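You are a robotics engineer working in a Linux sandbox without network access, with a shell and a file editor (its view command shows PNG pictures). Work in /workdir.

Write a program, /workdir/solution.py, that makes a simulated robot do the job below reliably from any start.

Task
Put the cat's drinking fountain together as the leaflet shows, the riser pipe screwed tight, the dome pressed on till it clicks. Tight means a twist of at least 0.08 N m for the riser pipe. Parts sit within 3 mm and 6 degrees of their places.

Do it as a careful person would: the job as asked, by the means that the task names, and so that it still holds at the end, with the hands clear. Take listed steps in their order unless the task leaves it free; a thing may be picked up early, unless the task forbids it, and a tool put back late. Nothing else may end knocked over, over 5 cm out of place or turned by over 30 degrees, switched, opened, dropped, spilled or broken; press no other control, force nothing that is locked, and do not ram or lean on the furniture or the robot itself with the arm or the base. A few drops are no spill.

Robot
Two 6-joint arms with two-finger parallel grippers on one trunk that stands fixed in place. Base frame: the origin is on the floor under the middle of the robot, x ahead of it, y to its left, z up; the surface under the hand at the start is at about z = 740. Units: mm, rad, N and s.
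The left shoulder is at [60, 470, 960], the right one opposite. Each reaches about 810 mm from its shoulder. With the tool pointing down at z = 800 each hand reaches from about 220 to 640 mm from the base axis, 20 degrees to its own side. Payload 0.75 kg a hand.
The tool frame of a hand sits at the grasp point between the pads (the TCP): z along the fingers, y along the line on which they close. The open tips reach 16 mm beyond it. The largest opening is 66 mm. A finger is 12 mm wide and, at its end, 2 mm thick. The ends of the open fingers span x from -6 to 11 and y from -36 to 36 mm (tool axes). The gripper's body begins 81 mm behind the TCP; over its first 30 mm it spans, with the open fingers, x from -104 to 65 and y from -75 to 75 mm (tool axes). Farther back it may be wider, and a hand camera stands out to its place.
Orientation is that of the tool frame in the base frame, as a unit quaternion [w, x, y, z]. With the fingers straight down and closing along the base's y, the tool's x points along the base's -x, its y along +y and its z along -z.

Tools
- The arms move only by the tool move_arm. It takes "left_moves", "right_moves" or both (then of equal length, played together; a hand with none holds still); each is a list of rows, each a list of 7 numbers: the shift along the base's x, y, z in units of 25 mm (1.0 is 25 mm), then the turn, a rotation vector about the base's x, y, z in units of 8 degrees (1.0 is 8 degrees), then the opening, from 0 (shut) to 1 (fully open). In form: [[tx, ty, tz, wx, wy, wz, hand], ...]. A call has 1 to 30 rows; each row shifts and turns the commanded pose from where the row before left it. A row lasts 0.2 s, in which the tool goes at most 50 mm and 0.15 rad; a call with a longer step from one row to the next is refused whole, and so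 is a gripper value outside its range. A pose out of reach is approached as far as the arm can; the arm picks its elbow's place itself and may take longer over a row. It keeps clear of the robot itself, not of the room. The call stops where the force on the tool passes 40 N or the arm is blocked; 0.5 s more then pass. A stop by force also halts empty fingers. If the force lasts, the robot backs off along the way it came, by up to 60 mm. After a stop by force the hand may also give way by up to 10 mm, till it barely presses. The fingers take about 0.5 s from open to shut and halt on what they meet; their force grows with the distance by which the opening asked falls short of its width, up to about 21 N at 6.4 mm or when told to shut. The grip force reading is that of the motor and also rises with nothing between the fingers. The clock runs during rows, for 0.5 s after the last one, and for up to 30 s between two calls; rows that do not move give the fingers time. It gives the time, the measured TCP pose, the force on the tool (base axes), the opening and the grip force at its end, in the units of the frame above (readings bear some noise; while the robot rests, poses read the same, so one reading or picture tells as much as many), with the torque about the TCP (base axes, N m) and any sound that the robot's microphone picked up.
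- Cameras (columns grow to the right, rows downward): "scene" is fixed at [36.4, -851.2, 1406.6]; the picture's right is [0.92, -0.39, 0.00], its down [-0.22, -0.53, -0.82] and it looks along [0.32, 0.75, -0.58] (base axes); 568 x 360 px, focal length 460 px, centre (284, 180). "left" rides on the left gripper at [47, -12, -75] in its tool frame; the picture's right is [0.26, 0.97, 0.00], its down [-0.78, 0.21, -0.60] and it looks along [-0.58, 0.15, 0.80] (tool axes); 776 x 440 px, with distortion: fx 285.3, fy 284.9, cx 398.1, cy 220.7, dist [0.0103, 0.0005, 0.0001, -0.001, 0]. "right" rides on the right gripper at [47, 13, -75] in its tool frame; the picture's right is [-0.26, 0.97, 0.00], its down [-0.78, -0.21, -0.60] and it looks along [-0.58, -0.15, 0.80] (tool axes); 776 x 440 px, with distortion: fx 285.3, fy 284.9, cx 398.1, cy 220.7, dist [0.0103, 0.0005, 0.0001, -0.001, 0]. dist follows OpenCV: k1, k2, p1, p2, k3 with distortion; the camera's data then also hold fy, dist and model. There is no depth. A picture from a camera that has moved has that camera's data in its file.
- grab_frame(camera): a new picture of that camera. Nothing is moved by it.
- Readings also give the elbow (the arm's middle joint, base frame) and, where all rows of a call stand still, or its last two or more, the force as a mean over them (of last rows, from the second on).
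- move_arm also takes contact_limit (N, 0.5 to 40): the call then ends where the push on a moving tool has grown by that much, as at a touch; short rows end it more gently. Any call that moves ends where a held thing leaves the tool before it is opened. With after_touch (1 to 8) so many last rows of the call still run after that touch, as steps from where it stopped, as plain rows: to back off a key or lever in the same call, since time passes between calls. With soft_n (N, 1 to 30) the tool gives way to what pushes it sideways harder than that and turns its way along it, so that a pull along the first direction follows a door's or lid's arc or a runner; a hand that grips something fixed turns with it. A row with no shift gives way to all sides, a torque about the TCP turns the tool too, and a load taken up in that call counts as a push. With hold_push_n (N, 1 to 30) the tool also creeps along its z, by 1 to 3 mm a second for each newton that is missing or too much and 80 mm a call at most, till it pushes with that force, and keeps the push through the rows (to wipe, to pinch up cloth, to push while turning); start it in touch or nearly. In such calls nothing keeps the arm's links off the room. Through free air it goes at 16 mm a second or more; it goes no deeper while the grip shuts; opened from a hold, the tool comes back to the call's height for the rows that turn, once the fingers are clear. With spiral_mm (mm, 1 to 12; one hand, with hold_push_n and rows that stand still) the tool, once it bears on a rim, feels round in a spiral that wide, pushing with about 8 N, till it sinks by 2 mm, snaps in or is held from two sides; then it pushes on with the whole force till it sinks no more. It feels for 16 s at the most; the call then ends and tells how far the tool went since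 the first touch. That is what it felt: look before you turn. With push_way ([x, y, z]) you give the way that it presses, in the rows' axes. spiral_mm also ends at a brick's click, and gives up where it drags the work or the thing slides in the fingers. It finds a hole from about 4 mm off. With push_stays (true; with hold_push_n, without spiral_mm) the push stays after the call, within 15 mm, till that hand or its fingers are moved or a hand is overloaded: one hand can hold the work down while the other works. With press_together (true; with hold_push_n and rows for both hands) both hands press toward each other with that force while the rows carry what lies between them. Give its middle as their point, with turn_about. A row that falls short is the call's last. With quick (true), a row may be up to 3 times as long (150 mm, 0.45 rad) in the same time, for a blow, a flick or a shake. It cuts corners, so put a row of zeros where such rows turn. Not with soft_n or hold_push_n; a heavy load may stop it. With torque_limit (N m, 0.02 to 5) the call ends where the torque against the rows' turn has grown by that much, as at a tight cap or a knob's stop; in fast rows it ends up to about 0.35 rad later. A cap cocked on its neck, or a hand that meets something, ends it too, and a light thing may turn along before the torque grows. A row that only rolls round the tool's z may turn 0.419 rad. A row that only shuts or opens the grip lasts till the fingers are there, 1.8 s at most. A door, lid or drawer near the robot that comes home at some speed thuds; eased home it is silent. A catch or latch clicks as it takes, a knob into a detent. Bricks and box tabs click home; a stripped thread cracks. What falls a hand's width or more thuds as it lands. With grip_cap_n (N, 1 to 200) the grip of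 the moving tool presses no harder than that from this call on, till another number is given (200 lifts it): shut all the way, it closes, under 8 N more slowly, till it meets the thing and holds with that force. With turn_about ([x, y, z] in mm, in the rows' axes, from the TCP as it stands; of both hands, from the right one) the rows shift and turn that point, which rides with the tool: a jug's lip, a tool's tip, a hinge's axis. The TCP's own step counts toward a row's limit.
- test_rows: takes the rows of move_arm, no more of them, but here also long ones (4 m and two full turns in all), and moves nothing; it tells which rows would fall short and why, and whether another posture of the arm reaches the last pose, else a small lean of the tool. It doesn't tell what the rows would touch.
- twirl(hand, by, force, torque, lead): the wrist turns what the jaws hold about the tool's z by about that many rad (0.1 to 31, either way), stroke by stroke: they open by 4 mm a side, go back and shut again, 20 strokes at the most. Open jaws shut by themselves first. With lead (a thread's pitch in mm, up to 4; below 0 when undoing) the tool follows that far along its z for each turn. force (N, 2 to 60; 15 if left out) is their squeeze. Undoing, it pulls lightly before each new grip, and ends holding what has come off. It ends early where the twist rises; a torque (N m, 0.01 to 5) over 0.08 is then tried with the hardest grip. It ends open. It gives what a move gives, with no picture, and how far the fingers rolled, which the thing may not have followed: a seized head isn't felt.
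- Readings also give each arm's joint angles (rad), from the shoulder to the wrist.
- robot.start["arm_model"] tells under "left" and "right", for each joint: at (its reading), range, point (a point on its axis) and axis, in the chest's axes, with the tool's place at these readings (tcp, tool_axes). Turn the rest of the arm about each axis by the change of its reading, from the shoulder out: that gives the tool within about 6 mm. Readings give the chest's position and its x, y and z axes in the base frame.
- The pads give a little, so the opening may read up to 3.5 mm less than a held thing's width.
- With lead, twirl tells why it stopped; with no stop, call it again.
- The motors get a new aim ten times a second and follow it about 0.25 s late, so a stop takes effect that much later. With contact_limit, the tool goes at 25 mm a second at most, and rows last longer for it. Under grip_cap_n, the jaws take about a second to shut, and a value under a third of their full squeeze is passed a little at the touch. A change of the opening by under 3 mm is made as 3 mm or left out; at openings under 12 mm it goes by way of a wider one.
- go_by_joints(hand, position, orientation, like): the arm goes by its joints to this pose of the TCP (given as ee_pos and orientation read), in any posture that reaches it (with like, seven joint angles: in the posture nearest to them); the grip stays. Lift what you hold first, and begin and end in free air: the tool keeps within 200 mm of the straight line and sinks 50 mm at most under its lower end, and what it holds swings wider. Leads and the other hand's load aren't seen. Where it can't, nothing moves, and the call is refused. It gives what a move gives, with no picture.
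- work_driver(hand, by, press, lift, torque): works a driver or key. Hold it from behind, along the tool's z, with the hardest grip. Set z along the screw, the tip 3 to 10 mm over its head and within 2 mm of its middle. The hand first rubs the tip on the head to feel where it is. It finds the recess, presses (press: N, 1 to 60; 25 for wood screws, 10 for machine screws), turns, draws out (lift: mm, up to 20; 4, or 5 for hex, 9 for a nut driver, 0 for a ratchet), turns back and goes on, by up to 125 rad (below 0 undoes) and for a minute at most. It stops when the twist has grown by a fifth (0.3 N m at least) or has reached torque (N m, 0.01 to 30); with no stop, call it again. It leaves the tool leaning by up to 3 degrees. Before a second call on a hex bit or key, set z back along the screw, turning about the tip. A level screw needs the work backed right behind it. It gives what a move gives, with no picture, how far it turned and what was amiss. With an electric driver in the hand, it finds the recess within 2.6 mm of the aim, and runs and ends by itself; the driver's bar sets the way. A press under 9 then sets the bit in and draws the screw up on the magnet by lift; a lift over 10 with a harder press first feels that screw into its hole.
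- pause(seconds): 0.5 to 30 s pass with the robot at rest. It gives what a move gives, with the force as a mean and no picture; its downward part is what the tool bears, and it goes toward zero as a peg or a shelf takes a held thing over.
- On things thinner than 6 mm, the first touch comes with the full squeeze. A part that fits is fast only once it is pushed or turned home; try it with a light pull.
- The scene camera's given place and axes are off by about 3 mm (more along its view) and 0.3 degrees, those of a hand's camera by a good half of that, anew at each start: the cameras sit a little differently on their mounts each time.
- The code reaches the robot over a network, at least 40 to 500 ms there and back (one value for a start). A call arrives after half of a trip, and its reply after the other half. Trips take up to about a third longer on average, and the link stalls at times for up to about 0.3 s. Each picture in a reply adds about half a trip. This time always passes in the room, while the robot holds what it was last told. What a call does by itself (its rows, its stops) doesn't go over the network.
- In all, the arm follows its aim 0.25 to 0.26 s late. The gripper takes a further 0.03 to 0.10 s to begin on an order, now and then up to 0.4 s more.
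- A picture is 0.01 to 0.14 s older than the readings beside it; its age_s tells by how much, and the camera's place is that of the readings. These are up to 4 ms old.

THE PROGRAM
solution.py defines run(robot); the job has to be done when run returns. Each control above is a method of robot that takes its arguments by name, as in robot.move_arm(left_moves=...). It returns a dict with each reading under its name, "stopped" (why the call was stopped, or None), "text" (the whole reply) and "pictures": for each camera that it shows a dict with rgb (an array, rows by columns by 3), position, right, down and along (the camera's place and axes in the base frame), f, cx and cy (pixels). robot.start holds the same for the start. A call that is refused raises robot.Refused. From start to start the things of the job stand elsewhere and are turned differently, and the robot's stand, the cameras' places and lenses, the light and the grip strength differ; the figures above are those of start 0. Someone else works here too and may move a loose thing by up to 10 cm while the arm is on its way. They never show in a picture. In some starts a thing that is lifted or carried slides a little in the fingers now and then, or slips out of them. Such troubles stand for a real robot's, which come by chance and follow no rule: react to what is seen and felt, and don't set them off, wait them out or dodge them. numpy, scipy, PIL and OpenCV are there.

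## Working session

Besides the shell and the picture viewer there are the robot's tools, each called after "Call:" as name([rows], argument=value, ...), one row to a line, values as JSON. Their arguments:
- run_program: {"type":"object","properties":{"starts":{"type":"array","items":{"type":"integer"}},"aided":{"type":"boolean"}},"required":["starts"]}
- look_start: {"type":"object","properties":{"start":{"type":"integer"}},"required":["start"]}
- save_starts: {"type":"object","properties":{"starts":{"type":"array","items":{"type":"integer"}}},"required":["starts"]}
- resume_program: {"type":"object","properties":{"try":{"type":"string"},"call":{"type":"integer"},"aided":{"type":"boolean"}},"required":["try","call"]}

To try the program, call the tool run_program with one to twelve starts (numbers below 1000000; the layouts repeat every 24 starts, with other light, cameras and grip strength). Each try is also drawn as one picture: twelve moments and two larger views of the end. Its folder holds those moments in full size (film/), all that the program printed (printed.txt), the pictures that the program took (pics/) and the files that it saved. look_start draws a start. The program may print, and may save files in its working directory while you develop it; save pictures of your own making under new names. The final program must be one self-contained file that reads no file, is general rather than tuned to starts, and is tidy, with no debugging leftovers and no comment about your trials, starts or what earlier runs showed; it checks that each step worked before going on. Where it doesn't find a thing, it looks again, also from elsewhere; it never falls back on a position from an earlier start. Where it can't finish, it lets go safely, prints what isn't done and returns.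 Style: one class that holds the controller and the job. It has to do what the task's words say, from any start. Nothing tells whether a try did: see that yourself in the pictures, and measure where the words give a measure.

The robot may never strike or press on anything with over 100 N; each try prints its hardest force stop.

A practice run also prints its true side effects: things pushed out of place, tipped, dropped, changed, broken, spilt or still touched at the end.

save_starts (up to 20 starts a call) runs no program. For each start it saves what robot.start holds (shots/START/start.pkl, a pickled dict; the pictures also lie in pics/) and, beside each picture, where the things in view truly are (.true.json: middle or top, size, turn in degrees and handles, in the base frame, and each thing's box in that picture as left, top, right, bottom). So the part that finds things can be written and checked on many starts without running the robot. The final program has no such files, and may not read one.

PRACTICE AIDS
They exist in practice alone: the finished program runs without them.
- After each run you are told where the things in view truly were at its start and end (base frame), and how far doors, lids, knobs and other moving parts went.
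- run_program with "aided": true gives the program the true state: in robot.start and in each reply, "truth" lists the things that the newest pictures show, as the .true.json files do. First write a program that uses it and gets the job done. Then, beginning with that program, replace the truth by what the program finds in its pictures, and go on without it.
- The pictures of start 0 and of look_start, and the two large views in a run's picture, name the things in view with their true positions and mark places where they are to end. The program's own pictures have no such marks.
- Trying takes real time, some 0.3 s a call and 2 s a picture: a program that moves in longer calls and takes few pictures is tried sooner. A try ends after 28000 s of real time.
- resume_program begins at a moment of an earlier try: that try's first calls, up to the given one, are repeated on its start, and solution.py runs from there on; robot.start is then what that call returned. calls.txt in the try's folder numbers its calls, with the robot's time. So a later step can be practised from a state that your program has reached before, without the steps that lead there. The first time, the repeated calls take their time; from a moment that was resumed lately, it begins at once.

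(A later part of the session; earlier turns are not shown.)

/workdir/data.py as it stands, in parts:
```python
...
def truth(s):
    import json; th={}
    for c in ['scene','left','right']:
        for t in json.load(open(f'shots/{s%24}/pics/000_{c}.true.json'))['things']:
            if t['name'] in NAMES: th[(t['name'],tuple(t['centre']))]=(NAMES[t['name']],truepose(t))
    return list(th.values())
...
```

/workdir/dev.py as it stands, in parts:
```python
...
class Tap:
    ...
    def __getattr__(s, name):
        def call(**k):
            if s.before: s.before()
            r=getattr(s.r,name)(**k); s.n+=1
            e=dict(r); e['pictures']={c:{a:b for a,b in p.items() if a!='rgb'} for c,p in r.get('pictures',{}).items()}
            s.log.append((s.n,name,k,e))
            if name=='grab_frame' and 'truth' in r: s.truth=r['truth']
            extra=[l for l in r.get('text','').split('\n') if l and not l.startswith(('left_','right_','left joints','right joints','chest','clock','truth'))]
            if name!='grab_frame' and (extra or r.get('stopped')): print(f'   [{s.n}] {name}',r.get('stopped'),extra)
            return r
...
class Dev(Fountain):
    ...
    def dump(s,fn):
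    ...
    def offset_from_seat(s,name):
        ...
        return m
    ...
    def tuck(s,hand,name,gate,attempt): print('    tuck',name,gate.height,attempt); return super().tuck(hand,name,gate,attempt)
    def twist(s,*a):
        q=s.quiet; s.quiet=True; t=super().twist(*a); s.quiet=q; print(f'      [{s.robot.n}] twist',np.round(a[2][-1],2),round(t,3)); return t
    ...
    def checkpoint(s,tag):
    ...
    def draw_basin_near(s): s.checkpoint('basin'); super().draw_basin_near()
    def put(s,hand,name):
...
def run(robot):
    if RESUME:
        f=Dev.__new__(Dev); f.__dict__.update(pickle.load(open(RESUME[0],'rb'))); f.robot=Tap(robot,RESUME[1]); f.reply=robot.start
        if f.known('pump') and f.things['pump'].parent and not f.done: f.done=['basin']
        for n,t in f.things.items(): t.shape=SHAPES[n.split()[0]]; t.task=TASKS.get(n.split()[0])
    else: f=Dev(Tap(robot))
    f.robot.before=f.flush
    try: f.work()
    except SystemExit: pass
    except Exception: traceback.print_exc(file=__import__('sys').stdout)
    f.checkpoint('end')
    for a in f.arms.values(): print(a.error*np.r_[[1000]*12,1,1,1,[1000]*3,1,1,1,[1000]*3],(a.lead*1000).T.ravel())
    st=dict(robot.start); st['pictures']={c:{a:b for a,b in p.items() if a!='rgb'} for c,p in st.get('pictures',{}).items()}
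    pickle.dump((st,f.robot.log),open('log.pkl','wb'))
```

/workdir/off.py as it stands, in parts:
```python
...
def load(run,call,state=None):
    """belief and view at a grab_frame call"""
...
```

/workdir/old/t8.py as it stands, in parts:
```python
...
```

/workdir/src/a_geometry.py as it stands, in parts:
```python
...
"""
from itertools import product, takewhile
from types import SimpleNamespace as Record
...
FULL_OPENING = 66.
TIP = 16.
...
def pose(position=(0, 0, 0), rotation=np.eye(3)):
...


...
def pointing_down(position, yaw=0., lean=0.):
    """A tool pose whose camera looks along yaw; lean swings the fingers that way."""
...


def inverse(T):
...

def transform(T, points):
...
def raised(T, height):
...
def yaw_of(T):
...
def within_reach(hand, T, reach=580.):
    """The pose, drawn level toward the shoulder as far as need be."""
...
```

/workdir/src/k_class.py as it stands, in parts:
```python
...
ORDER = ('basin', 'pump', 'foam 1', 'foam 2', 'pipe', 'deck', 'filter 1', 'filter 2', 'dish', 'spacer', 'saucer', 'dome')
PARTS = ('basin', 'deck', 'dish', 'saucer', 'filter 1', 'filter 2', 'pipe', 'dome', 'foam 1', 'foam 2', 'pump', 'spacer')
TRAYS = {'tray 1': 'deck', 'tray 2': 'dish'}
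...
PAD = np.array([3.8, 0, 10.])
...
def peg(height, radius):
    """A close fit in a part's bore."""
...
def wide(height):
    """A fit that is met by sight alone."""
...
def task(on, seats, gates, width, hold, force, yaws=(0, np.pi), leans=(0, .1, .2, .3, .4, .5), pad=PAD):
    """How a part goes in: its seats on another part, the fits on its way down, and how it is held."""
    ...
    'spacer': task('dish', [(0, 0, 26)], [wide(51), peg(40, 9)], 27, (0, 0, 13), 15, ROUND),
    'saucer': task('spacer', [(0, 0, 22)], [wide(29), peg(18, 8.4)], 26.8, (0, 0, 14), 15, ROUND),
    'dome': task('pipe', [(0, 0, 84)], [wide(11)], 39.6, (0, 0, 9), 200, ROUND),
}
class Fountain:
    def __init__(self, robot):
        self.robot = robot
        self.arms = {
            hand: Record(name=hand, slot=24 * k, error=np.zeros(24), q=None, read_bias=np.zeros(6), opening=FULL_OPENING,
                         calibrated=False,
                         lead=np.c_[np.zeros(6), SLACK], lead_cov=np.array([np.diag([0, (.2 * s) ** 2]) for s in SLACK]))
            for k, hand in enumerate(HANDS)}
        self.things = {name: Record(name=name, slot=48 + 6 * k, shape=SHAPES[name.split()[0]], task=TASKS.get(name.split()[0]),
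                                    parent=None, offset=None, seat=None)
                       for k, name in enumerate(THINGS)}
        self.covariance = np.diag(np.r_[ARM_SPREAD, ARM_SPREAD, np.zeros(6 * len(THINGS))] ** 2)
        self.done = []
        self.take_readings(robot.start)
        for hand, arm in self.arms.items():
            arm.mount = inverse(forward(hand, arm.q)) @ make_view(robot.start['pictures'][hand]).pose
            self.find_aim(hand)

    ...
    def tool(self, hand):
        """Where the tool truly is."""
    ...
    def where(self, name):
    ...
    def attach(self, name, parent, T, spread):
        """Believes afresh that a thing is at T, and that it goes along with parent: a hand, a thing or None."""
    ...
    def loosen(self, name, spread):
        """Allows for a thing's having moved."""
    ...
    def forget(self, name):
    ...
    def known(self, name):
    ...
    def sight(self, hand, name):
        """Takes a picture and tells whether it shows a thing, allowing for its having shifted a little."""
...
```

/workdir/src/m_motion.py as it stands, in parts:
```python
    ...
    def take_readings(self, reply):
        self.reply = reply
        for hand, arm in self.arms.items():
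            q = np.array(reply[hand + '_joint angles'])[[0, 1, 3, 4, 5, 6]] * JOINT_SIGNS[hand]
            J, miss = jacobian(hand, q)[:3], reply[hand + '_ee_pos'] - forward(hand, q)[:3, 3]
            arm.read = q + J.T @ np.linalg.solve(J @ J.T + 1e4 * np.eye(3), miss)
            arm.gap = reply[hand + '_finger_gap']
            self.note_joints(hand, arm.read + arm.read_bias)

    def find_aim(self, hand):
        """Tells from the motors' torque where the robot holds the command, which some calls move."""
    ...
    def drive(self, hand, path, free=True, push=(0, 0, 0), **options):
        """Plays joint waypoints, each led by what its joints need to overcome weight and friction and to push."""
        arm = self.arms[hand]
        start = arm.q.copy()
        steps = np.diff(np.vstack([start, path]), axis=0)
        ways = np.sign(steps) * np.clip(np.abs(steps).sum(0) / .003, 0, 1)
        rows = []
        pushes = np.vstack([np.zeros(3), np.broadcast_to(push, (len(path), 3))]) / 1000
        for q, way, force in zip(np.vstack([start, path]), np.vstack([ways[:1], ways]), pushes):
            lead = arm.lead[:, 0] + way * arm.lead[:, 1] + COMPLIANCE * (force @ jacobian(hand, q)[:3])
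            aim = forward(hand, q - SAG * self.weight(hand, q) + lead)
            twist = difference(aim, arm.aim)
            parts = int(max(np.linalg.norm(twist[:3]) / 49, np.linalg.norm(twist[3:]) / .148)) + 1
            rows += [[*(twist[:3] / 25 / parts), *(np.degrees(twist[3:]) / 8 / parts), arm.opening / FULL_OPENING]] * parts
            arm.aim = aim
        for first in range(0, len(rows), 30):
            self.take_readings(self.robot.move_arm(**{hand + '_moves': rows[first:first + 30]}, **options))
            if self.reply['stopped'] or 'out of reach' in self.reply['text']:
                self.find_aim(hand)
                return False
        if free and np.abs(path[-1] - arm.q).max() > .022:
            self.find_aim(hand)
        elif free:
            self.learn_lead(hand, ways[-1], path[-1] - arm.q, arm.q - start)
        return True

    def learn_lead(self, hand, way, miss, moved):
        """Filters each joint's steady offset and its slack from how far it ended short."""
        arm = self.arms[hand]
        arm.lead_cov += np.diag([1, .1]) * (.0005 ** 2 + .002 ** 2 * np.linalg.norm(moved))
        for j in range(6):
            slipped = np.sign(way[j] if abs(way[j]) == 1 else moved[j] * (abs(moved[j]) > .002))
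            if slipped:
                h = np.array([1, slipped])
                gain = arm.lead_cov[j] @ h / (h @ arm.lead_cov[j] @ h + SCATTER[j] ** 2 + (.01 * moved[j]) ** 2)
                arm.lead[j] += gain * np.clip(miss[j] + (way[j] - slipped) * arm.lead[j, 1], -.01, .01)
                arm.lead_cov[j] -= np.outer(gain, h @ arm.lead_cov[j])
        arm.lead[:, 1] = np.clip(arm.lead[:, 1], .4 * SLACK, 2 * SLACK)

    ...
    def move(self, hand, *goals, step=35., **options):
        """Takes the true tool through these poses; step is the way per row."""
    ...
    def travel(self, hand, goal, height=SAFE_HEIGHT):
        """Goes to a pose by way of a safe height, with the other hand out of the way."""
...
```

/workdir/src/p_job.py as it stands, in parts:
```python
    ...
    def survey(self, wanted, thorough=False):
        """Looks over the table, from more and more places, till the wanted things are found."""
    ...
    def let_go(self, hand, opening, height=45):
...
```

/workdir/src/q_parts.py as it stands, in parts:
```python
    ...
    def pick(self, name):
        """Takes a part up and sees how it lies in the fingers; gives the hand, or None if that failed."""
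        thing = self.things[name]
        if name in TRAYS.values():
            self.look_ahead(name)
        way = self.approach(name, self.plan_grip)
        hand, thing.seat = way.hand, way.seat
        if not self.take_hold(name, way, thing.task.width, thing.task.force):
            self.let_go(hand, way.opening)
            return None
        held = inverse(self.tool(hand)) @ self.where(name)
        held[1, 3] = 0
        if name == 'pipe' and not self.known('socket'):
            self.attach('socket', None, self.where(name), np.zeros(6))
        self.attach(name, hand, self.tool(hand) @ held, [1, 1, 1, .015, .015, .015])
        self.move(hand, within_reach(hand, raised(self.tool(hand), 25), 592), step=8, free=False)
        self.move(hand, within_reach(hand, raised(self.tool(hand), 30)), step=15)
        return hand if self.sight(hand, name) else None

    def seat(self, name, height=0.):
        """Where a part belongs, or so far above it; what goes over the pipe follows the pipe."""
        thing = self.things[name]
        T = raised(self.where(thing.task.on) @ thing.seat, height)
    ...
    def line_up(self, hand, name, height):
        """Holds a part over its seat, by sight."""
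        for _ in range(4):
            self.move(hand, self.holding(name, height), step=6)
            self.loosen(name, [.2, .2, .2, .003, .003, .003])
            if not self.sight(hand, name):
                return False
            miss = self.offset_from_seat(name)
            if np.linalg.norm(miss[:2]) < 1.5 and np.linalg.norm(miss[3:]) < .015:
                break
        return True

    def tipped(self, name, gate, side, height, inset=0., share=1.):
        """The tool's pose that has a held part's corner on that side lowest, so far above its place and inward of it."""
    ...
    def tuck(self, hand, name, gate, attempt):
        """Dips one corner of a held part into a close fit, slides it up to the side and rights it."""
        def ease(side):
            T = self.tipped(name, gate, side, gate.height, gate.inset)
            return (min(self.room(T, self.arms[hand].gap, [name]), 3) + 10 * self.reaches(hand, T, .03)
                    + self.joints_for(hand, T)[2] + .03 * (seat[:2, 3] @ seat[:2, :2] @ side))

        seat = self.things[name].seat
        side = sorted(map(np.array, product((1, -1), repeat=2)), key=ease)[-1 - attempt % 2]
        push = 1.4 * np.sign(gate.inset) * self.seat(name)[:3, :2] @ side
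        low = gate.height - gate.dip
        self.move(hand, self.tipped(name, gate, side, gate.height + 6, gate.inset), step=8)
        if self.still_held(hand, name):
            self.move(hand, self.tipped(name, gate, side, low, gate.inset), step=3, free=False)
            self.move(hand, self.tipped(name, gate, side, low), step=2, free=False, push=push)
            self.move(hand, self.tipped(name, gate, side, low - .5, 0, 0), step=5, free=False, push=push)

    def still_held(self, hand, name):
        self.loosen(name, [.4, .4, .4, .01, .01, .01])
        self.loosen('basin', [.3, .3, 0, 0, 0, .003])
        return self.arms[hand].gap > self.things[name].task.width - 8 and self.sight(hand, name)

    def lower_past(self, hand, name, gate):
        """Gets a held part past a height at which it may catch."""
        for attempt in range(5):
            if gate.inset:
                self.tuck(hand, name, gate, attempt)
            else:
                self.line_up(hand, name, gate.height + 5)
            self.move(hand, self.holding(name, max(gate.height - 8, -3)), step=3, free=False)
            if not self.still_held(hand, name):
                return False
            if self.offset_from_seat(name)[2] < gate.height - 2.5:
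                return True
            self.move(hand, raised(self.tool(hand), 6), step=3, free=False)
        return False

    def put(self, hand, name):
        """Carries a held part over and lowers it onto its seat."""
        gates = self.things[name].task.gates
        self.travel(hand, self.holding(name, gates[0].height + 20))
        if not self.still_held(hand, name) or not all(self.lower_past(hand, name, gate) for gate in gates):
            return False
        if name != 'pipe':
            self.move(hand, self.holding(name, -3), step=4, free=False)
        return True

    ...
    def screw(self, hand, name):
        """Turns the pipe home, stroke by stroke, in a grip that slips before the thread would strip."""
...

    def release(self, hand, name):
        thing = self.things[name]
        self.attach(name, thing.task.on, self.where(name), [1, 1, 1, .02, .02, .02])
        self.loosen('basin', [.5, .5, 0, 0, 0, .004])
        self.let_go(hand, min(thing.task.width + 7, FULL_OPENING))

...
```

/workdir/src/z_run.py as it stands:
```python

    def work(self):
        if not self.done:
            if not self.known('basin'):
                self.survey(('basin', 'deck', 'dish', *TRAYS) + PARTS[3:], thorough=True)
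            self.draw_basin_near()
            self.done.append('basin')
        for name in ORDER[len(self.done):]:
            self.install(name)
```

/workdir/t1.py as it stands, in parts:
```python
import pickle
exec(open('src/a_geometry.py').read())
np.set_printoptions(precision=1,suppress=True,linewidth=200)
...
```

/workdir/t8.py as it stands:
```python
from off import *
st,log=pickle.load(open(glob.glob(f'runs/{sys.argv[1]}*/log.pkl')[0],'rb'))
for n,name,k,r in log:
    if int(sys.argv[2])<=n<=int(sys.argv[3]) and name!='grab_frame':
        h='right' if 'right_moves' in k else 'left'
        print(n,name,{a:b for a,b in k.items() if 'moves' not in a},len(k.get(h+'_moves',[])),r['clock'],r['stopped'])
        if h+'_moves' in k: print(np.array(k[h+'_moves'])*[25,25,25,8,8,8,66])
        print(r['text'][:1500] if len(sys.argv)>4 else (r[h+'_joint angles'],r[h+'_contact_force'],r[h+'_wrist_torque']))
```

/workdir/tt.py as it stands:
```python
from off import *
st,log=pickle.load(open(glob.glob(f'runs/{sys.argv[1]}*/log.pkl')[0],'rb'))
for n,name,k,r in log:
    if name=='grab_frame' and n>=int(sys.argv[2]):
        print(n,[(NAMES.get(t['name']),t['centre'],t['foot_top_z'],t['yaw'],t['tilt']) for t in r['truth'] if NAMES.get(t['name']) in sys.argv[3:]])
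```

```bash
cd /workdir; cat runs/029*/printed.txt | cut -c1-250 | grep -v truth | head -75; python t8.py 029 408 413 v | grep -v '^ \[' | cut -c1-300 | tail -60
```

```text
=== dome at call 391, t 670.9
=== put dome at call 391, t 670.9
   [392] right at [302.2 -27.6 913.1] miss [ 1.3 -0.7  1.2  0.  -0.  -0.4] gap 38.6 F [1.1, 1.4, 2.1] t 676.7 
   [393] right saw dish:239/0.83 saucer:90/0.99 S 2 cam [-0.   0.1  0.3 -0.  -0.   0. ]
   [393] right saw dome:76/0.71 S 1 cam [-0. -0. -0. -0.  0.  0.]
      dome off seat [ 1.   2.7 33.7  0.1  0.5 -1.8]
      T [([295.0, -33.0, 826.0], [778.0, 873.0], 0), ([296.0, -30.0, 907.0], [895.0, 918.0], 1)]
   [394] right at [300.2 -27.9 896.1] miss [ 0.   1.3  0.5 -0.1  0.2 -0.4] gap 38.6 F [0.8, 1.1, 2.4] t 679.2 
   [395] right saw dish:246/0.87 saucer:80/1.00 dome:77/0.73 S 1 cam [ 0.   0.1 -0.1 -0.   0.   0. ]
      dome off seat [-0.4  1.4 16.3 -0.1  0.2 -0.8]
   [396] right saw dish:246/0.87 saucer:80/1.00 dome:77/0.71 S 1 cam [ 0.   0.  -0.1 -0.  -0.   0. ]
      dome off seat [-0.4  1.4 16.2 -0.2  0.2 -0.9]
      T [([295.0, -33.0, 826.0], [778.0, 873.0], 0), ([294.0, -31.0, 889.0], [878.0, 901.0], 1)]
   [397] right at [299.9 -27.7 891.3] miss [-0.3  1.5  1.7  0.2  0.1  0.1] gap 38.6 F [2.6, 4.6, 0.9] t 681.6 
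   [398] right saw dish:247/0.87 saucer:82/1.00 dome:77/0.77 S 1 cam [-0.  0.  0.  0.  0.  0.]
      dome off seat [-0.2  1.6 11.9  0.2 -0.1  0.1]
      T [([295.0, -33.0, 826.0], [778.0, 873.0], 0), ([295.0, -31.0, 885.0], [874.0, 897.0], 1)]
   [399] right at [300.4 -28.2 888.5] miss [ 0.3  1.   3.   0.1 -0.  -0. ] gap 38.6 F [0.8, 1.8, 2.6] t 683.8 
   [400] right saw dish:248/0.87 saucer:84/1.00 dome:77/0.86 S 18 cam [-0.1 -0.3  0.3  0.  -0.   0. ]
      dome off seat [ 0.1  0.9  8.7  0.  -0.1  0.6]
      T [([295.0, -32.0, 826.0], [778.0, 873.0], 0), ([295.0, -32.0, 882.0], [870.0, 893.0], 1)]
   [401] right at [300.5 -28.5 882.5] miss [ 0.2  0.6  1.3  0.  -0.1  0. ] gap 38.6 F [-0.7, -0.9, 1.3] t 685.8 
   [402] right saw dish:244/0.86 saucer:92/0.99 dome:79/0.86 S 11 cam [-0.2 -0.3 -0.1  0.   0.   0. ]
      dome off seat [ 0.1  0.2  3.5  0.1 -0.3  0.4]
      T [([295.0, -32.0, 826.0], [778.0, 873.0], 0), ([295.0, -32.0, 876.0], [865.0, 888.0], 1)]
   [403] right at [300.7 -28.8 881.6] miss [ 0.3  0.1  4.3  0.2 -0.  -0.1] gap 38.6 F [-0.9, -3.3, 6.7] t 687.7 
   [404] right saw dish:245/0.88 saucer:95/1.00 dome:79/0.82 S 11 cam [-0.1 -0.2 -0.3  0.   0.   0. ]
      dome off seat [ 0.4  0.3  2.7  0.2 -0.2  0.2]
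      T [([295.0, -32.0, 826.0], [778.0, 873.0], 0), ([295.0, -32.0, 876.0], [864.0, 887.0], 1)]
   [405] move_arm None ['heard: snap']
   [405] right at [300.3 -29.5 880. ] miss [-0.1 -0.6  0.8 -0.2  0.1 -0.2] gap 38.6 F [-1.6, -3.5, 17.0] t 689.5 
   [406] right saw dish:248/0.87 saucer:110/1.00 dome:79/0.75 S 8 cam [-0.1 -0.1 -0.2  0.   0.   0. ]
      dome off seat [ 0.1 -0.4  1.3 -0.3 -0.1  0.4]
      T [([295.0, -32.0, 825.0], [778.0, 873.0], 0), ([295.0, -32.0, 874.0], [863.0, 885.0], 0)]
   [407] right at [300.4 -29.9 874.3] miss [-0.  -1.  -4.9 -0.4  0.1 -0.1] gap 38.3 F [2.4, 1.3, 18.5] t 691.2 
   [408] right saw dish:237/0.87 saucer:111/0.95 S 5 cam [-0.1  0.1 -0.1  0.   0.   0. ]
   [408] right saw dome:85/0.82 S 1 cam [-0. -0. -0. -0.  0.  0.]
      dome off seat [-0.2 -1.   1.1 -0.5 -0.2 -2.4]
      T [([295.0, -32.0, 825.0], [778.0, 873.0], 0), ([295.0, -33.0, 874.0], [863.0, 885.0], 0)]
   [409] right at [299.6 -32.3 863.9] miss [ -0.8  -3.5 -15.1  -1.6   0.8   0. ] gap 34.8 F [0.2, 1.3, 12.2] t 693.4 
   [410] right saw dish:222/0.84 saucer:112/0.80 S 10 cam [ 0.3  0.3 -0.1  0.   0.  -0. ]
   [410] right saw dome:84/0.89 S 4 cam [-0. -0. -0. -0.  0. -0.]
      dome off seat [-0.6 -1.4  1.  -0.7  0.9 -2.4]
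      T [([295.0, -33.0, 826.0], [778.0, 873.0], 0), ([294.0, -33.0, 874.0], [863.0, 885.0], 0)]
   [411] right at [299.8 -32.4 863.9] miss [ -0.7  -3.5 -15.2  -1.6   0.8  -0.1] gap 34.8 F [-0.6, -2.2, 24.3] t 696.6 
   [412] right saw dish:211/0.88 saucer:90/1.00 dome:84/0.88 S 5 cam [ 0.1  0.2 -0.1  0.   0.   0. ]
      dome off seat [-0.4 -1.3  0.9 -0.7  0.9 -2.5]
      T [([295.0, -33.0, 826.0], [778.0, 873.0], 0), ([294.0, -33.0, 874.0], [863.0, 885.0], 0)]
   [413] move_arm stopped in row 6 (right hand): the force on the tool passed its limit at 41 N (the readings are from after the stop); the commanded pose is now the measured one ['stops so far: 1, the hardest at 41 N', 'stopped in row 6 (right hand)
   [413] right at [299.6 -31.8 863.7] miss [ -0.9  -3.  -15.4  -1.5   0.9  -0.1] gap 34.8 F [-0.7, -0.9, 1.4] t 698.7 STOPPED
   [414] right saw dish:211/0.88 saucer:90/1.00 dome:83/0.90 S 5 cam [ 0.1 -0.1  0.  -0.  -0.  -0. ]
      dome off seat [-0.4 -1.   0.9 -0.6  0.9 -2.7]
      T [([295.0, -33.0, 826.0], [778.0, 873.0], 0), ([295.0, -33.0, 874.0], [863.0, 885.0], 0)]
   [415] move_arm stopped in row 5 (right hand): the force on the tool passed its limit at 49 N (the readings are from after the stop); the commanded pose is now the measured one ['stops so far: 2, the hardest at 49 N', 'stopped in row 5 (right hand)
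   [415] right at [299.6 -32.  863.6] miss [ -0.8  -3.1 -15.5  -1.4   0.7  -0. ] gap 34.8 F [0.2, -0.6, 0.5] t 700.4 STOPPED
   [416] right saw dish:211/0.87 saucer:90/1.00 dome:83/0.92 S 3 cam [-0.  -0.2 -0.  -0.   0.  -0. ]
      dome off seat [-0.2 -1.1  0.9 -0.5  0.8 -2.8]
      T [([295.0, -33.0, 826.0], [778.0, 873.0], 0), ([295.0, -33.0, 874.0], [863.0, 886.0], 0)]
   [417] move_arm None ['stops so far: 2, the hardest at 49 N']
   [417] right at [299.7 -31.9 869.5] miss [-0.7 -3.  -9.6 -1.4  0.6  0.1] gap 34.8 F [0.0, 0.2, -9.2] t 703.1 
   [418] move_arm None ['stops so far: 2, the hardest at 49 N']
   [418] right grip 46.6 gap 46.7 0.0
   [419] move_arm None ['stops so far: 2, the hardest at 49 N']
   [419] right at [302.2 -28.1 925.5] miss [ 0.4  0.6 -0.8 -0.2  0.1  0. ] gap 46.7 F [-0.1, 0.7, -5.0] t 705.9 
   [420] move_arm None ['stops so far: 2, the hardest at 49 N']
   [420] right at [302.5 -28.4 951.5] miss [ 0.4 -0.3  1.  -0.  -0.2 -0.1] gap 65.8 F [0.3, -0.4, -2.7] t 707.2 
   [421] right saw dish:313/0.89 saucer:100/1.00 dome:67/0.82 S 23 cam [ 0.   0.2  0.6  0.  -0.1 -0. ]
      dome off seat [-0.  -0.5  3.2 -0.7  1.  -2.7]
Traceback (most recent call last):
  File "solution.py", line 1441, in run
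    try: f.work()
         ~~~~~~^^
  File "solution.py", line 1346, in work
    self.install(name)
    ~~~~~~~~~~~~^^^^^^
left_grip_force: 0.1
left_joint angles: [0.333, -0.386, 0.0, 2.201, -0.063, 1.325, 0.281]
left_elbow: [5.0, 489.0, 1260.0]
right_ee_pos: [298.9, -38.9, 862.0]
right_orientation: [-0.024, -0.611, 0.791, -0.021]
right_contact_force: [0.2, 1.3, 12.2]
right_wrist_torque: [0.17, -0.18, -0.08]
right_finger_gap: 34.8
right_grip_force: 20.3
right_joint angles: [1.073, 0.628, 0.0, 1.306, -0.021, 1.269, -0.237]
right_elbow: [167.0, -273.0, 1168.2]
right joints allow a turn about the tool's z of: [3.142, -2.793]
chest position: [-0.1, 0.1, 960.2]
chest axes: [[1.0, 0.0, 0.0001], [0.0, 1.0, -0.0001], [-0.0001, 0.0001, 1.0]]
411 move_arm {} 10 696.6 None
[[  7.3  13.1  31.3   4.1  -2.3  -0.1   0. ]
clock: 696.6
left_ee_pos: [285.2, 405.0, 988.7]
left_orientation: [0.01, 0.033, 0.999, 0.029]
left_contact_force: [-0.6, 0.5, 0.8]
left_wrist_torque: [-0.01, -0.01, 0.03]
left_finger_gap: 66.1
left_grip_force: 0.2
left_joint angles: [0.333, -0.386, 0.0, 2.201, -0.063, 1.325, 0.281]
left_elbow: [5.0, 489.0, 1260.0]
right_ee_pos: [299.0, -39.1, 862.0]
right_orientation: [-0.023, -0.611, 0.791, -0.021]
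right_contact_force: [-0.6, -2.2, 24.3]
right_wrist_torque: [0.23, -0.11, 0.08]
right_finger_gap: 34.8
right_grip_force: 20.6
right_joint angles: [1.073, 0.627, 0.0, 1.307, -0.021, 1.269, -0.236]
right_elbow: [167.0, -273.0, 1168.2]
right joints allow a turn about the tool's z of: [3.142, -2.793]
chest position: [-0.1, 0.1, 960.2]
chest axes: [[1.0, 0.0, 0.0002], [0.0, 1.0, -0.0001], [-0.0002, 0.0001, 1.0]]
413 move_arm {} 11 698.7 stopped in row 6 (right hand): the force on the tool passed its limit at 41 N (the readings are from after the stop); the commanded pose is now the measured one
[[  5.6   9.2  23.    2.9  -1.6  -0.    0. ]
clock: 698.7
left_ee_pos: [285.2, 404.9, 988.7]
left_orientation: [0.01, 0.033, 0.999, 0.029]
left_contact_force: [-0.4, -0.2, -0.6]
left_wrist_torque: [0.0, 0.01, 0.01]
left_finger_gap: 66.1
left_grip_force: 0.0
left_joint angles: [0.333, -0.386, 0.0, 2.201, -0.063, 1.325, 0.281]
left_elbow: [5.0, 489.0, 1260.0]
right_ee_pos: [298.8, -38.7, 861.9]
right_orientation: [-0.023, -0.611, 0.791, -0.021]
right_contact_force: [-0.7, -0.9, 1.4]
right_wrist_torque: [-0.01, 0.0, -0.01]
right_finger_gap: 34.8
right_grip_force: 20.5
right_joint angles: [1.073, 0.628, 0.0, 1.307, -0.019, 1.267, -0.236]
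right_elbow: [167.0, -273.0, 1168.2]
right joints allow a turn about the tool's z of: [3.142, -2.793]
chest position: [-0.0, 0.0, 960.2]
chest axes: [[1.0, 0.0, 0.0], [0.0, 1.0, 0.0], [0.0, 0.0, 1.0]]
stops so far: 1, the hardest at 41 N
stopped in row 6 (right hand): the force on the tool passed its limit at 41 N (the readings are from after the stop); the commanded pose is now the measured one
```

```bash
cd /workdir
python - <<'E'
p='src/k_class.py'; s=open(p).read()
s=s.replace("task('pipe', [(0, 0, 84)], [wide(11)]","task('pipe', [(0, 0, 85)], [wide(10)]")
s=s.replace("        self.done = []\n","        self.done, self.clicked = [], False\n")
s=s.replace("peg(18, 8.4)","peg(18, 9)")
open(p,'w').write(s)

p='src/m_motion.py'; s=open(p).read()
s=s.replace('''        self.reply = reply
''','''        self.reply = reply
        self.clicked |= bool(re.search('heard:.*(snap|click)', reply['text']))
''')
s=s.replace('''            if self.reply['stopped'] or 'out of reach' in self.reply['text']:
                self.find_aim(hand)
                return False
''','''            stopped = self.reply['stopped'] or 'out of reach' in self.reply['text']
            if stopped:
                self.find_aim(hand)
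            self.check_hold(hand)
            if stopped:
                return False
''')
s=s.replace('''    def learn_lead(''','''    def held_by(self, hand):
        return next((name for name, thing in self.things.items() if thing.parent == hand), None)

    def check_hold(self, hand):
        name = self.held_by(hand)
        if name and (self.arms[hand].gap < self.things[name].task.width - 9 or 'left the' in (self.reply['stopped'] or '')):
            raise InterruptedError(f'the {name} slipped out of the fingers')

    def learn_lead(''')
open(p,'w').write(s)
p='src/a_geometry.py'; s=open(p).read()
s=s.replace("from itertools","import re\nfrom itertools")
open(p,'w').write(s)

p='src/q_parts.py'; s=open(p).read()
s=s.replace('''        return hand if self.sight(hand, name) else None
''','''        self.sight(hand, name)
        return hand
''')
s=s.replace('''        self.attach(name, hand, self.tool(hand) @ held,''','''        thing.home = self.where(name) if thing.parent is None else thing.home
        self.attach(name, hand, self.tool(hand) @ held,''')
s=s.replace('''            if not self.sight(hand, name):
                return False
            miss = self.offset_from_seat(name)
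            if np.linalg.norm(miss[:2]) < 1.5 and np.linalg.norm(miss[3:]) < .015:
                break
        return True
''','''            self.sight(hand, name)
            miss = self.offset_from_seat(name)
            if np.linalg.norm(miss[:2]) < 1.5 and np.linalg.norm(miss[3:]) < .015:
                break
''')
s=s.replace('''        if self.still_held(hand, name):
            self.move(hand, self.tipped(name, gate, side, low, gate.inset), step=3, free=False)
            self.move(hand, self.tipped(name, gate, side, low), step=2, free=False, push=push)
            self.move(hand, self.tipped(name, gate, side, low - .5, 0, 0), step=5, free=False, push=push)
''','''        self.watch(hand, name)
        self.move(hand, self.tipped(name, gate, side, low, gate.inset), step=3, free=False)
        self.move(hand, self.tipped(name, gate, side, low), step=2, free=False, push=push)
        self.move(hand, self.tipped(name, gate, side, low - .5, 0, 0), step=5, free=False, push=push)
''')
s=s.replace('''    def still_held(self, hand, name):
''','''    def watch(self, hand, name):
        """Sees how a held part lies now, and where the basin stands."""
''')
s=s.replace("return self.arms[hand].gap > self.things[name].task.width - 8 and self.sight(hand, name)","return self.sight(hand, name)")
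s=s.replace('''            if not self.still_held(hand, name):
                return False
''','''            self.watch(hand, name)
''')
s=s.replace('''        if not self.still_held(hand, name) or not all(self.lower_past(hand, name, gate) for gate in gates):
''','''        self.watch(hand, name)
        if not all(self.lower_past(hand, name, gate) for gate in gates):
''')
a=s.index("    def release(")
s=s[:a]+'''    def press(self, hand, name):
        """Presses on the dome with the shut fingertips, harder and harder, till it clicks."""
        yaw = yaw_of(self.tool(hand)) + np.pi
        touch = pointing_down(transform(self.where(name), (0, 0, 22)), yaw) @ pose((-PAD[0], 0, -TIP))
        self.arms[hand].opening = 0
        self.move(hand, raised(touch, 15), step=8)
        self.move(hand, raised(touch, 4), step=4)
        self.move(hand, touch, step=3, free=False)
        for force in (10, 16, 21, 26, 30, 30):
            if not self.clicked:
                self.take_readings(self.robot.move_arm(**{hand + '_moves': [[0] * 7] * 8}, hold_push_n=force))
        self.find_aim(hand)
        self.move(hand, raised(touch, 30), step=8)

    def release(self, hand, name):
        thing = self.things[name]
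        self.attach(name, thing.task.on, self.where(name), [1, 1, 1, .02, .02, .02])
        self.loosen('basin', [.5, .5, 0, 0, 0, .004])
        self.let_go(hand, min(thing.task.width + 7, FULL_OPENING))

    def put_back(self, hand, name):
        """Stands a held part where it was taken from."""
        thing = self.things[name]
        self.travel(hand, raised(thing.home @ inverse(thing.offset), 20))
        self.watch(hand, name)
        self.move(hand, raised(thing.home @ inverse(thing.offset), -2), step=4, free=False)
        self.attach(name, None, thing.home, [2, 2, .3, .002, .002, .03])
        self.let_go(hand, min(thing.task.width + 12, FULL_OPENING))

    def seated(self, hand, name):
        """Whether a part that was let go is seen in its place."""
        self.arms[hand].opening = FULL_OPENING
        for rise in (25, 40):
            self.move(hand, within_reach(hand, raised(self.tool(hand), rise)))
            if self.sight(hand, name):
                miss = self.offset_from_seat(name)
                return np.linalg.norm(miss[:2]) < 2.5 and abs(miss[2]) < 3 + 2 * (name == 'dome') and np.linalg.norm(miss[3:]) < .06
        return False

    def fit_in(self, name):
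        """One go at a part, from where it lies to its place; tells whether it is fitted."""
        hand = self.held_by('left') and 'left' or self.held_by('right') and 'right' or self.pick(name)
        if not hand:
            return False
        self.clicked = False
        if not self.put(hand, name):
            self.put_back(hand, name)
            return False
        tight = name != 'pipe' or self.screw(hand, name)
        self.release(hand, name)
        if not self.seated(hand, name):
            return False
        if name == 'dome' and not self.clicked:
            self.press(hand, name)
            return self.seated(hand, name) and self.clicked
        return tight

    def install(self, name):
        for _ in range(4):
            try:
                if self.fit_in(name):
                    return
            except InterruptedError as setback:
                print(setback)
                self.forget(name)
        raise RuntimeError(f"I can't fit the {name}")

'''
open(p,'w').write(s)
open('src/z_run.py','w').write('''    def work(self):
        if not self.done:
            if not self.known('basin'):
                self.survey(('basin', 'deck', 'dish', *TRAYS) + PARTS[3:], thorough=True)
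            self.draw_basin_near()
            self.done.append('basin')
        for name in ORDER[len(self.done):]:
            self.install(name)
            self.done.append(name)
''')
p='src/k_class.py'; s=open(p).read()
s=s.replace("parent=None, offset=None, seat=None)","parent=None, offset=None, seat=None, home=None)")
open(p,'w').write(s)
p='dev.py'; s=open(p).read()
s=s.replace("f.reply=robot.start\n","f.reply=robot.start; f.clicked=False\n")
s=s.replace("for l in r.get('text','').split('\\n') if l and not l.startswith(('left_',","for l in r.get('text','').split('\\n') if l and not l.startswith(('stops so far','left_',")
s=s.replace("    def twist(s,*a):","    def press(s,hand,name): s.checkpoint('press'); return super().press(hand,name)\n    def twist(s,*a):")
open(p,'w').write(s)
E
python - <<'E'
import pickle
p='/workdir/runs/028_start0/state_391.pkl'; d=pickle.load(open(p,'rb')); d['things']['dome'].seat[2,3]=85; pickle.dump(d,open(p,'wb'))
E
python build.py -r 028 391
```

```text
(no output)
```

Call:
resume_program(try="028_start0", call=391, aided=true)

```text
start 0: the program ran to its end; ended at 708 s after 24 calls; force stops 0; side effects: none; picture: runs/030_start0/film.png
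truly, at the start (base frame, mm): fountain basin middle [585.0, -87.0, 771.0], turned 80.0 degrees; water pump middle [485.0, 124.0, 764.0], turned -82.0 degrees; foam block middle [426.0, 218.0, 759.0], turned 63.0 degrees; foam block middle [417.0, 107.0, 759.0], turned -84.0 degrees; filter deck middle [603.0, 207.0, 752.0], turned -90.0 degrees; carbon filter middle [452.0, 300.0, 751.0], turned -93.0 degrees; carbon filter middle [273.0, 160.0, 747.0], turned 143.0 degrees; drinking dish middle [600.0, -373.0, 757.0], turned -90.0 degrees; spacer middle [325.0, -378.0, 751.0], turned 77.0 degrees; cascade saucer middle [448.0, -301.0, 753.0], turned -90.0 degrees; riser pipe middle [423.0, -395.0, 791.0], turned -90.0 degrees; bubbler dome middle [445.0, -465.0, 755.0], turned -90.0 degrees; dish tray middle [535.0, -373.0, 749.0], turned -90.0 degrees; filter tray middle [535.0, 207.0, 745.0], turned -90.0 degrees
truly, at the end (base frame, mm): fountain basin middle [295.0, -33.0, 771.0], turned 78.0 degrees; drinking dish middle [296.0, -32.0, 809.0], turned -102.0 degrees; spacer middle [295.0, -32.0, 833.0], turned 134.0 degrees; cascade saucer middle [295.0, -33.0, 853.0], turned -39.0 degrees; bubbler dome middle [295.0, -32.0, 874.0], turned -15.0 degrees; filter tray middle [535.0, 207.0, 745.0], turned -90.0 degrees
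  0.2  1.2  0.2  0.1  0. ] gap 38.9 F [0.4, 1.5, 2.2] t 685.2 
   [401] right saw dish:251/0.86 saucer:90/0.99 dome:79/0.85 S 2 cam [-0.  -0.1 -0.1  0.   0.   0. ]
      dome off seat [-0.3  0.1  3.1  0.2 -0.  -0. ]
   [402] right at [300.9 -28.3 881.9] miss [ 0.3  0.6  4.5  0.4 -0.2 -0. ] gap 38.9 F [-0.4, -0.7, 6.8] t 687.1 
   [403] right grip 46.6 gap 47.0 0.1
   [404] right at [299.9 -29.6 924.6] miss [-0.6 -0.7  1.4  0.1  0.  -0.3] gap 47.0 F [0.8, 0.2, -3.4] t 690.4 
   [405] right at [299.4 -30.6 951. ] miss [-0.5 -1.   1.5  0.1 -0.2  0.1] gap 66.1 F [0.8, 0.0, -3.3] t 691.9 
   [406] right saw dish:323/0.88 saucer:100/1.00 dome:66/0.91 S 8 cam [ 0.  -0.   0.2  0.  -0.  -0. ]
      dome off seat [-0.1 -0.7  1.  -0.7  0.7 -0. ]
      truth spacer [295.0, -33.0, 833.0] [822.0, 844.0] 134.0 0 err [ 5.   1.9 -0.4] -84.8
      truth saucer [295.0, -33.0, 853.0] [844.0, 862.0] -39.0 0 err [5.1 1.2 0.1] 89.0
      truth dome [295.0, -33.0, 876.0] [864.0, 887.0] -15.0 0 err [4.8 1.2 0.9] -87.5
=== press at call 406, t 691.9
   [407] right at [300.9 -28.2 917.2] miss [-0.  -0.4 -0.7  0.1  0.2 -0.1] gap 0.0 F [-0.3, -1.2, 2.2] t 694.4 
   [408] right at [301.  -27.5 906.7] miss [ 0.1  0.3 -0.2  0.2  0.2 -0.1] gap 0.0 F [0.2, 0.7, 2.8] t 696.2 
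   [409] right at [301.  -27.6 903.6] miss [ 0.1  0.2  0.7  0.2  0.2 -0.1] gap 0.0 F [1.7, 2.6, 4.5] t 697.7 
   [412] move_arm None ['heard: snap']
   [413] right at [311.5 -10.5 971.5] miss [10.7 17.5 37.9  5.5 -3.2 -0.3] gap 0.0 F [0.0, -0.3, -3.5] t 706.4 
   [414] right at [311.2 -10.8 996.5] miss [-0.4 -0.3  0.1 -0.5 -0.   0.1] gap 66.1 F [-4.9, -8.8, -2.2] t 707.7 
   [415] right saw dish:260/0.88 saucer:48/1.00 dome:43/0.86 S 10 cam [ 0.2 -0.   0.4  0.1  0.  -0. ]
      dome off seat [-0.1 -0.5  0.9 -0.8  1.1 -0. ]
      truth spacer [295.0, -32.0, 833.0] [822.0, 844.0] 134.0 0 err [ 4.9  0.9 -0.5] -84.8
      truth saucer [295.0, -33.0, 853.0] [844.0, 862.0] -39.0 0 err [4.9 1.2 0.1] 89.1
      truth dome [295.0, -32.0, 874.0] [863.0, 885.0] -15.0 0 err [4.7 0.2 1.8] -87.4
=== end at call 415, t 707.7
[ 28.3  -2.4  -1.9 -60.8  -1.4 -22.5   0.    0.2  -0.1   4.9  -0.1   0.    0.    2.2  -1.3   2.   -0.2  -1.8   0.    0.    0.   -0.   -0.    0. ] [ 1.9 -5.1  2.7  1.3 -2.4 -2.3  4.8 15.1  7.6  2.4  2.5  3.3]
[ -4.5  -7.    3.1  19.8 -32.5 -54.4   0.    0.2  -0.5   8.    1.3   0.   -0.9   0.7   0.7   1.3  -2.4   1.1   0.2   0.    0.5   0.9   0.3  -0.2] [ 0.   0.   2.9  3.5 -4.8  0.   5.5 11.9  9.8  1.2  2.5  2.9]
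```

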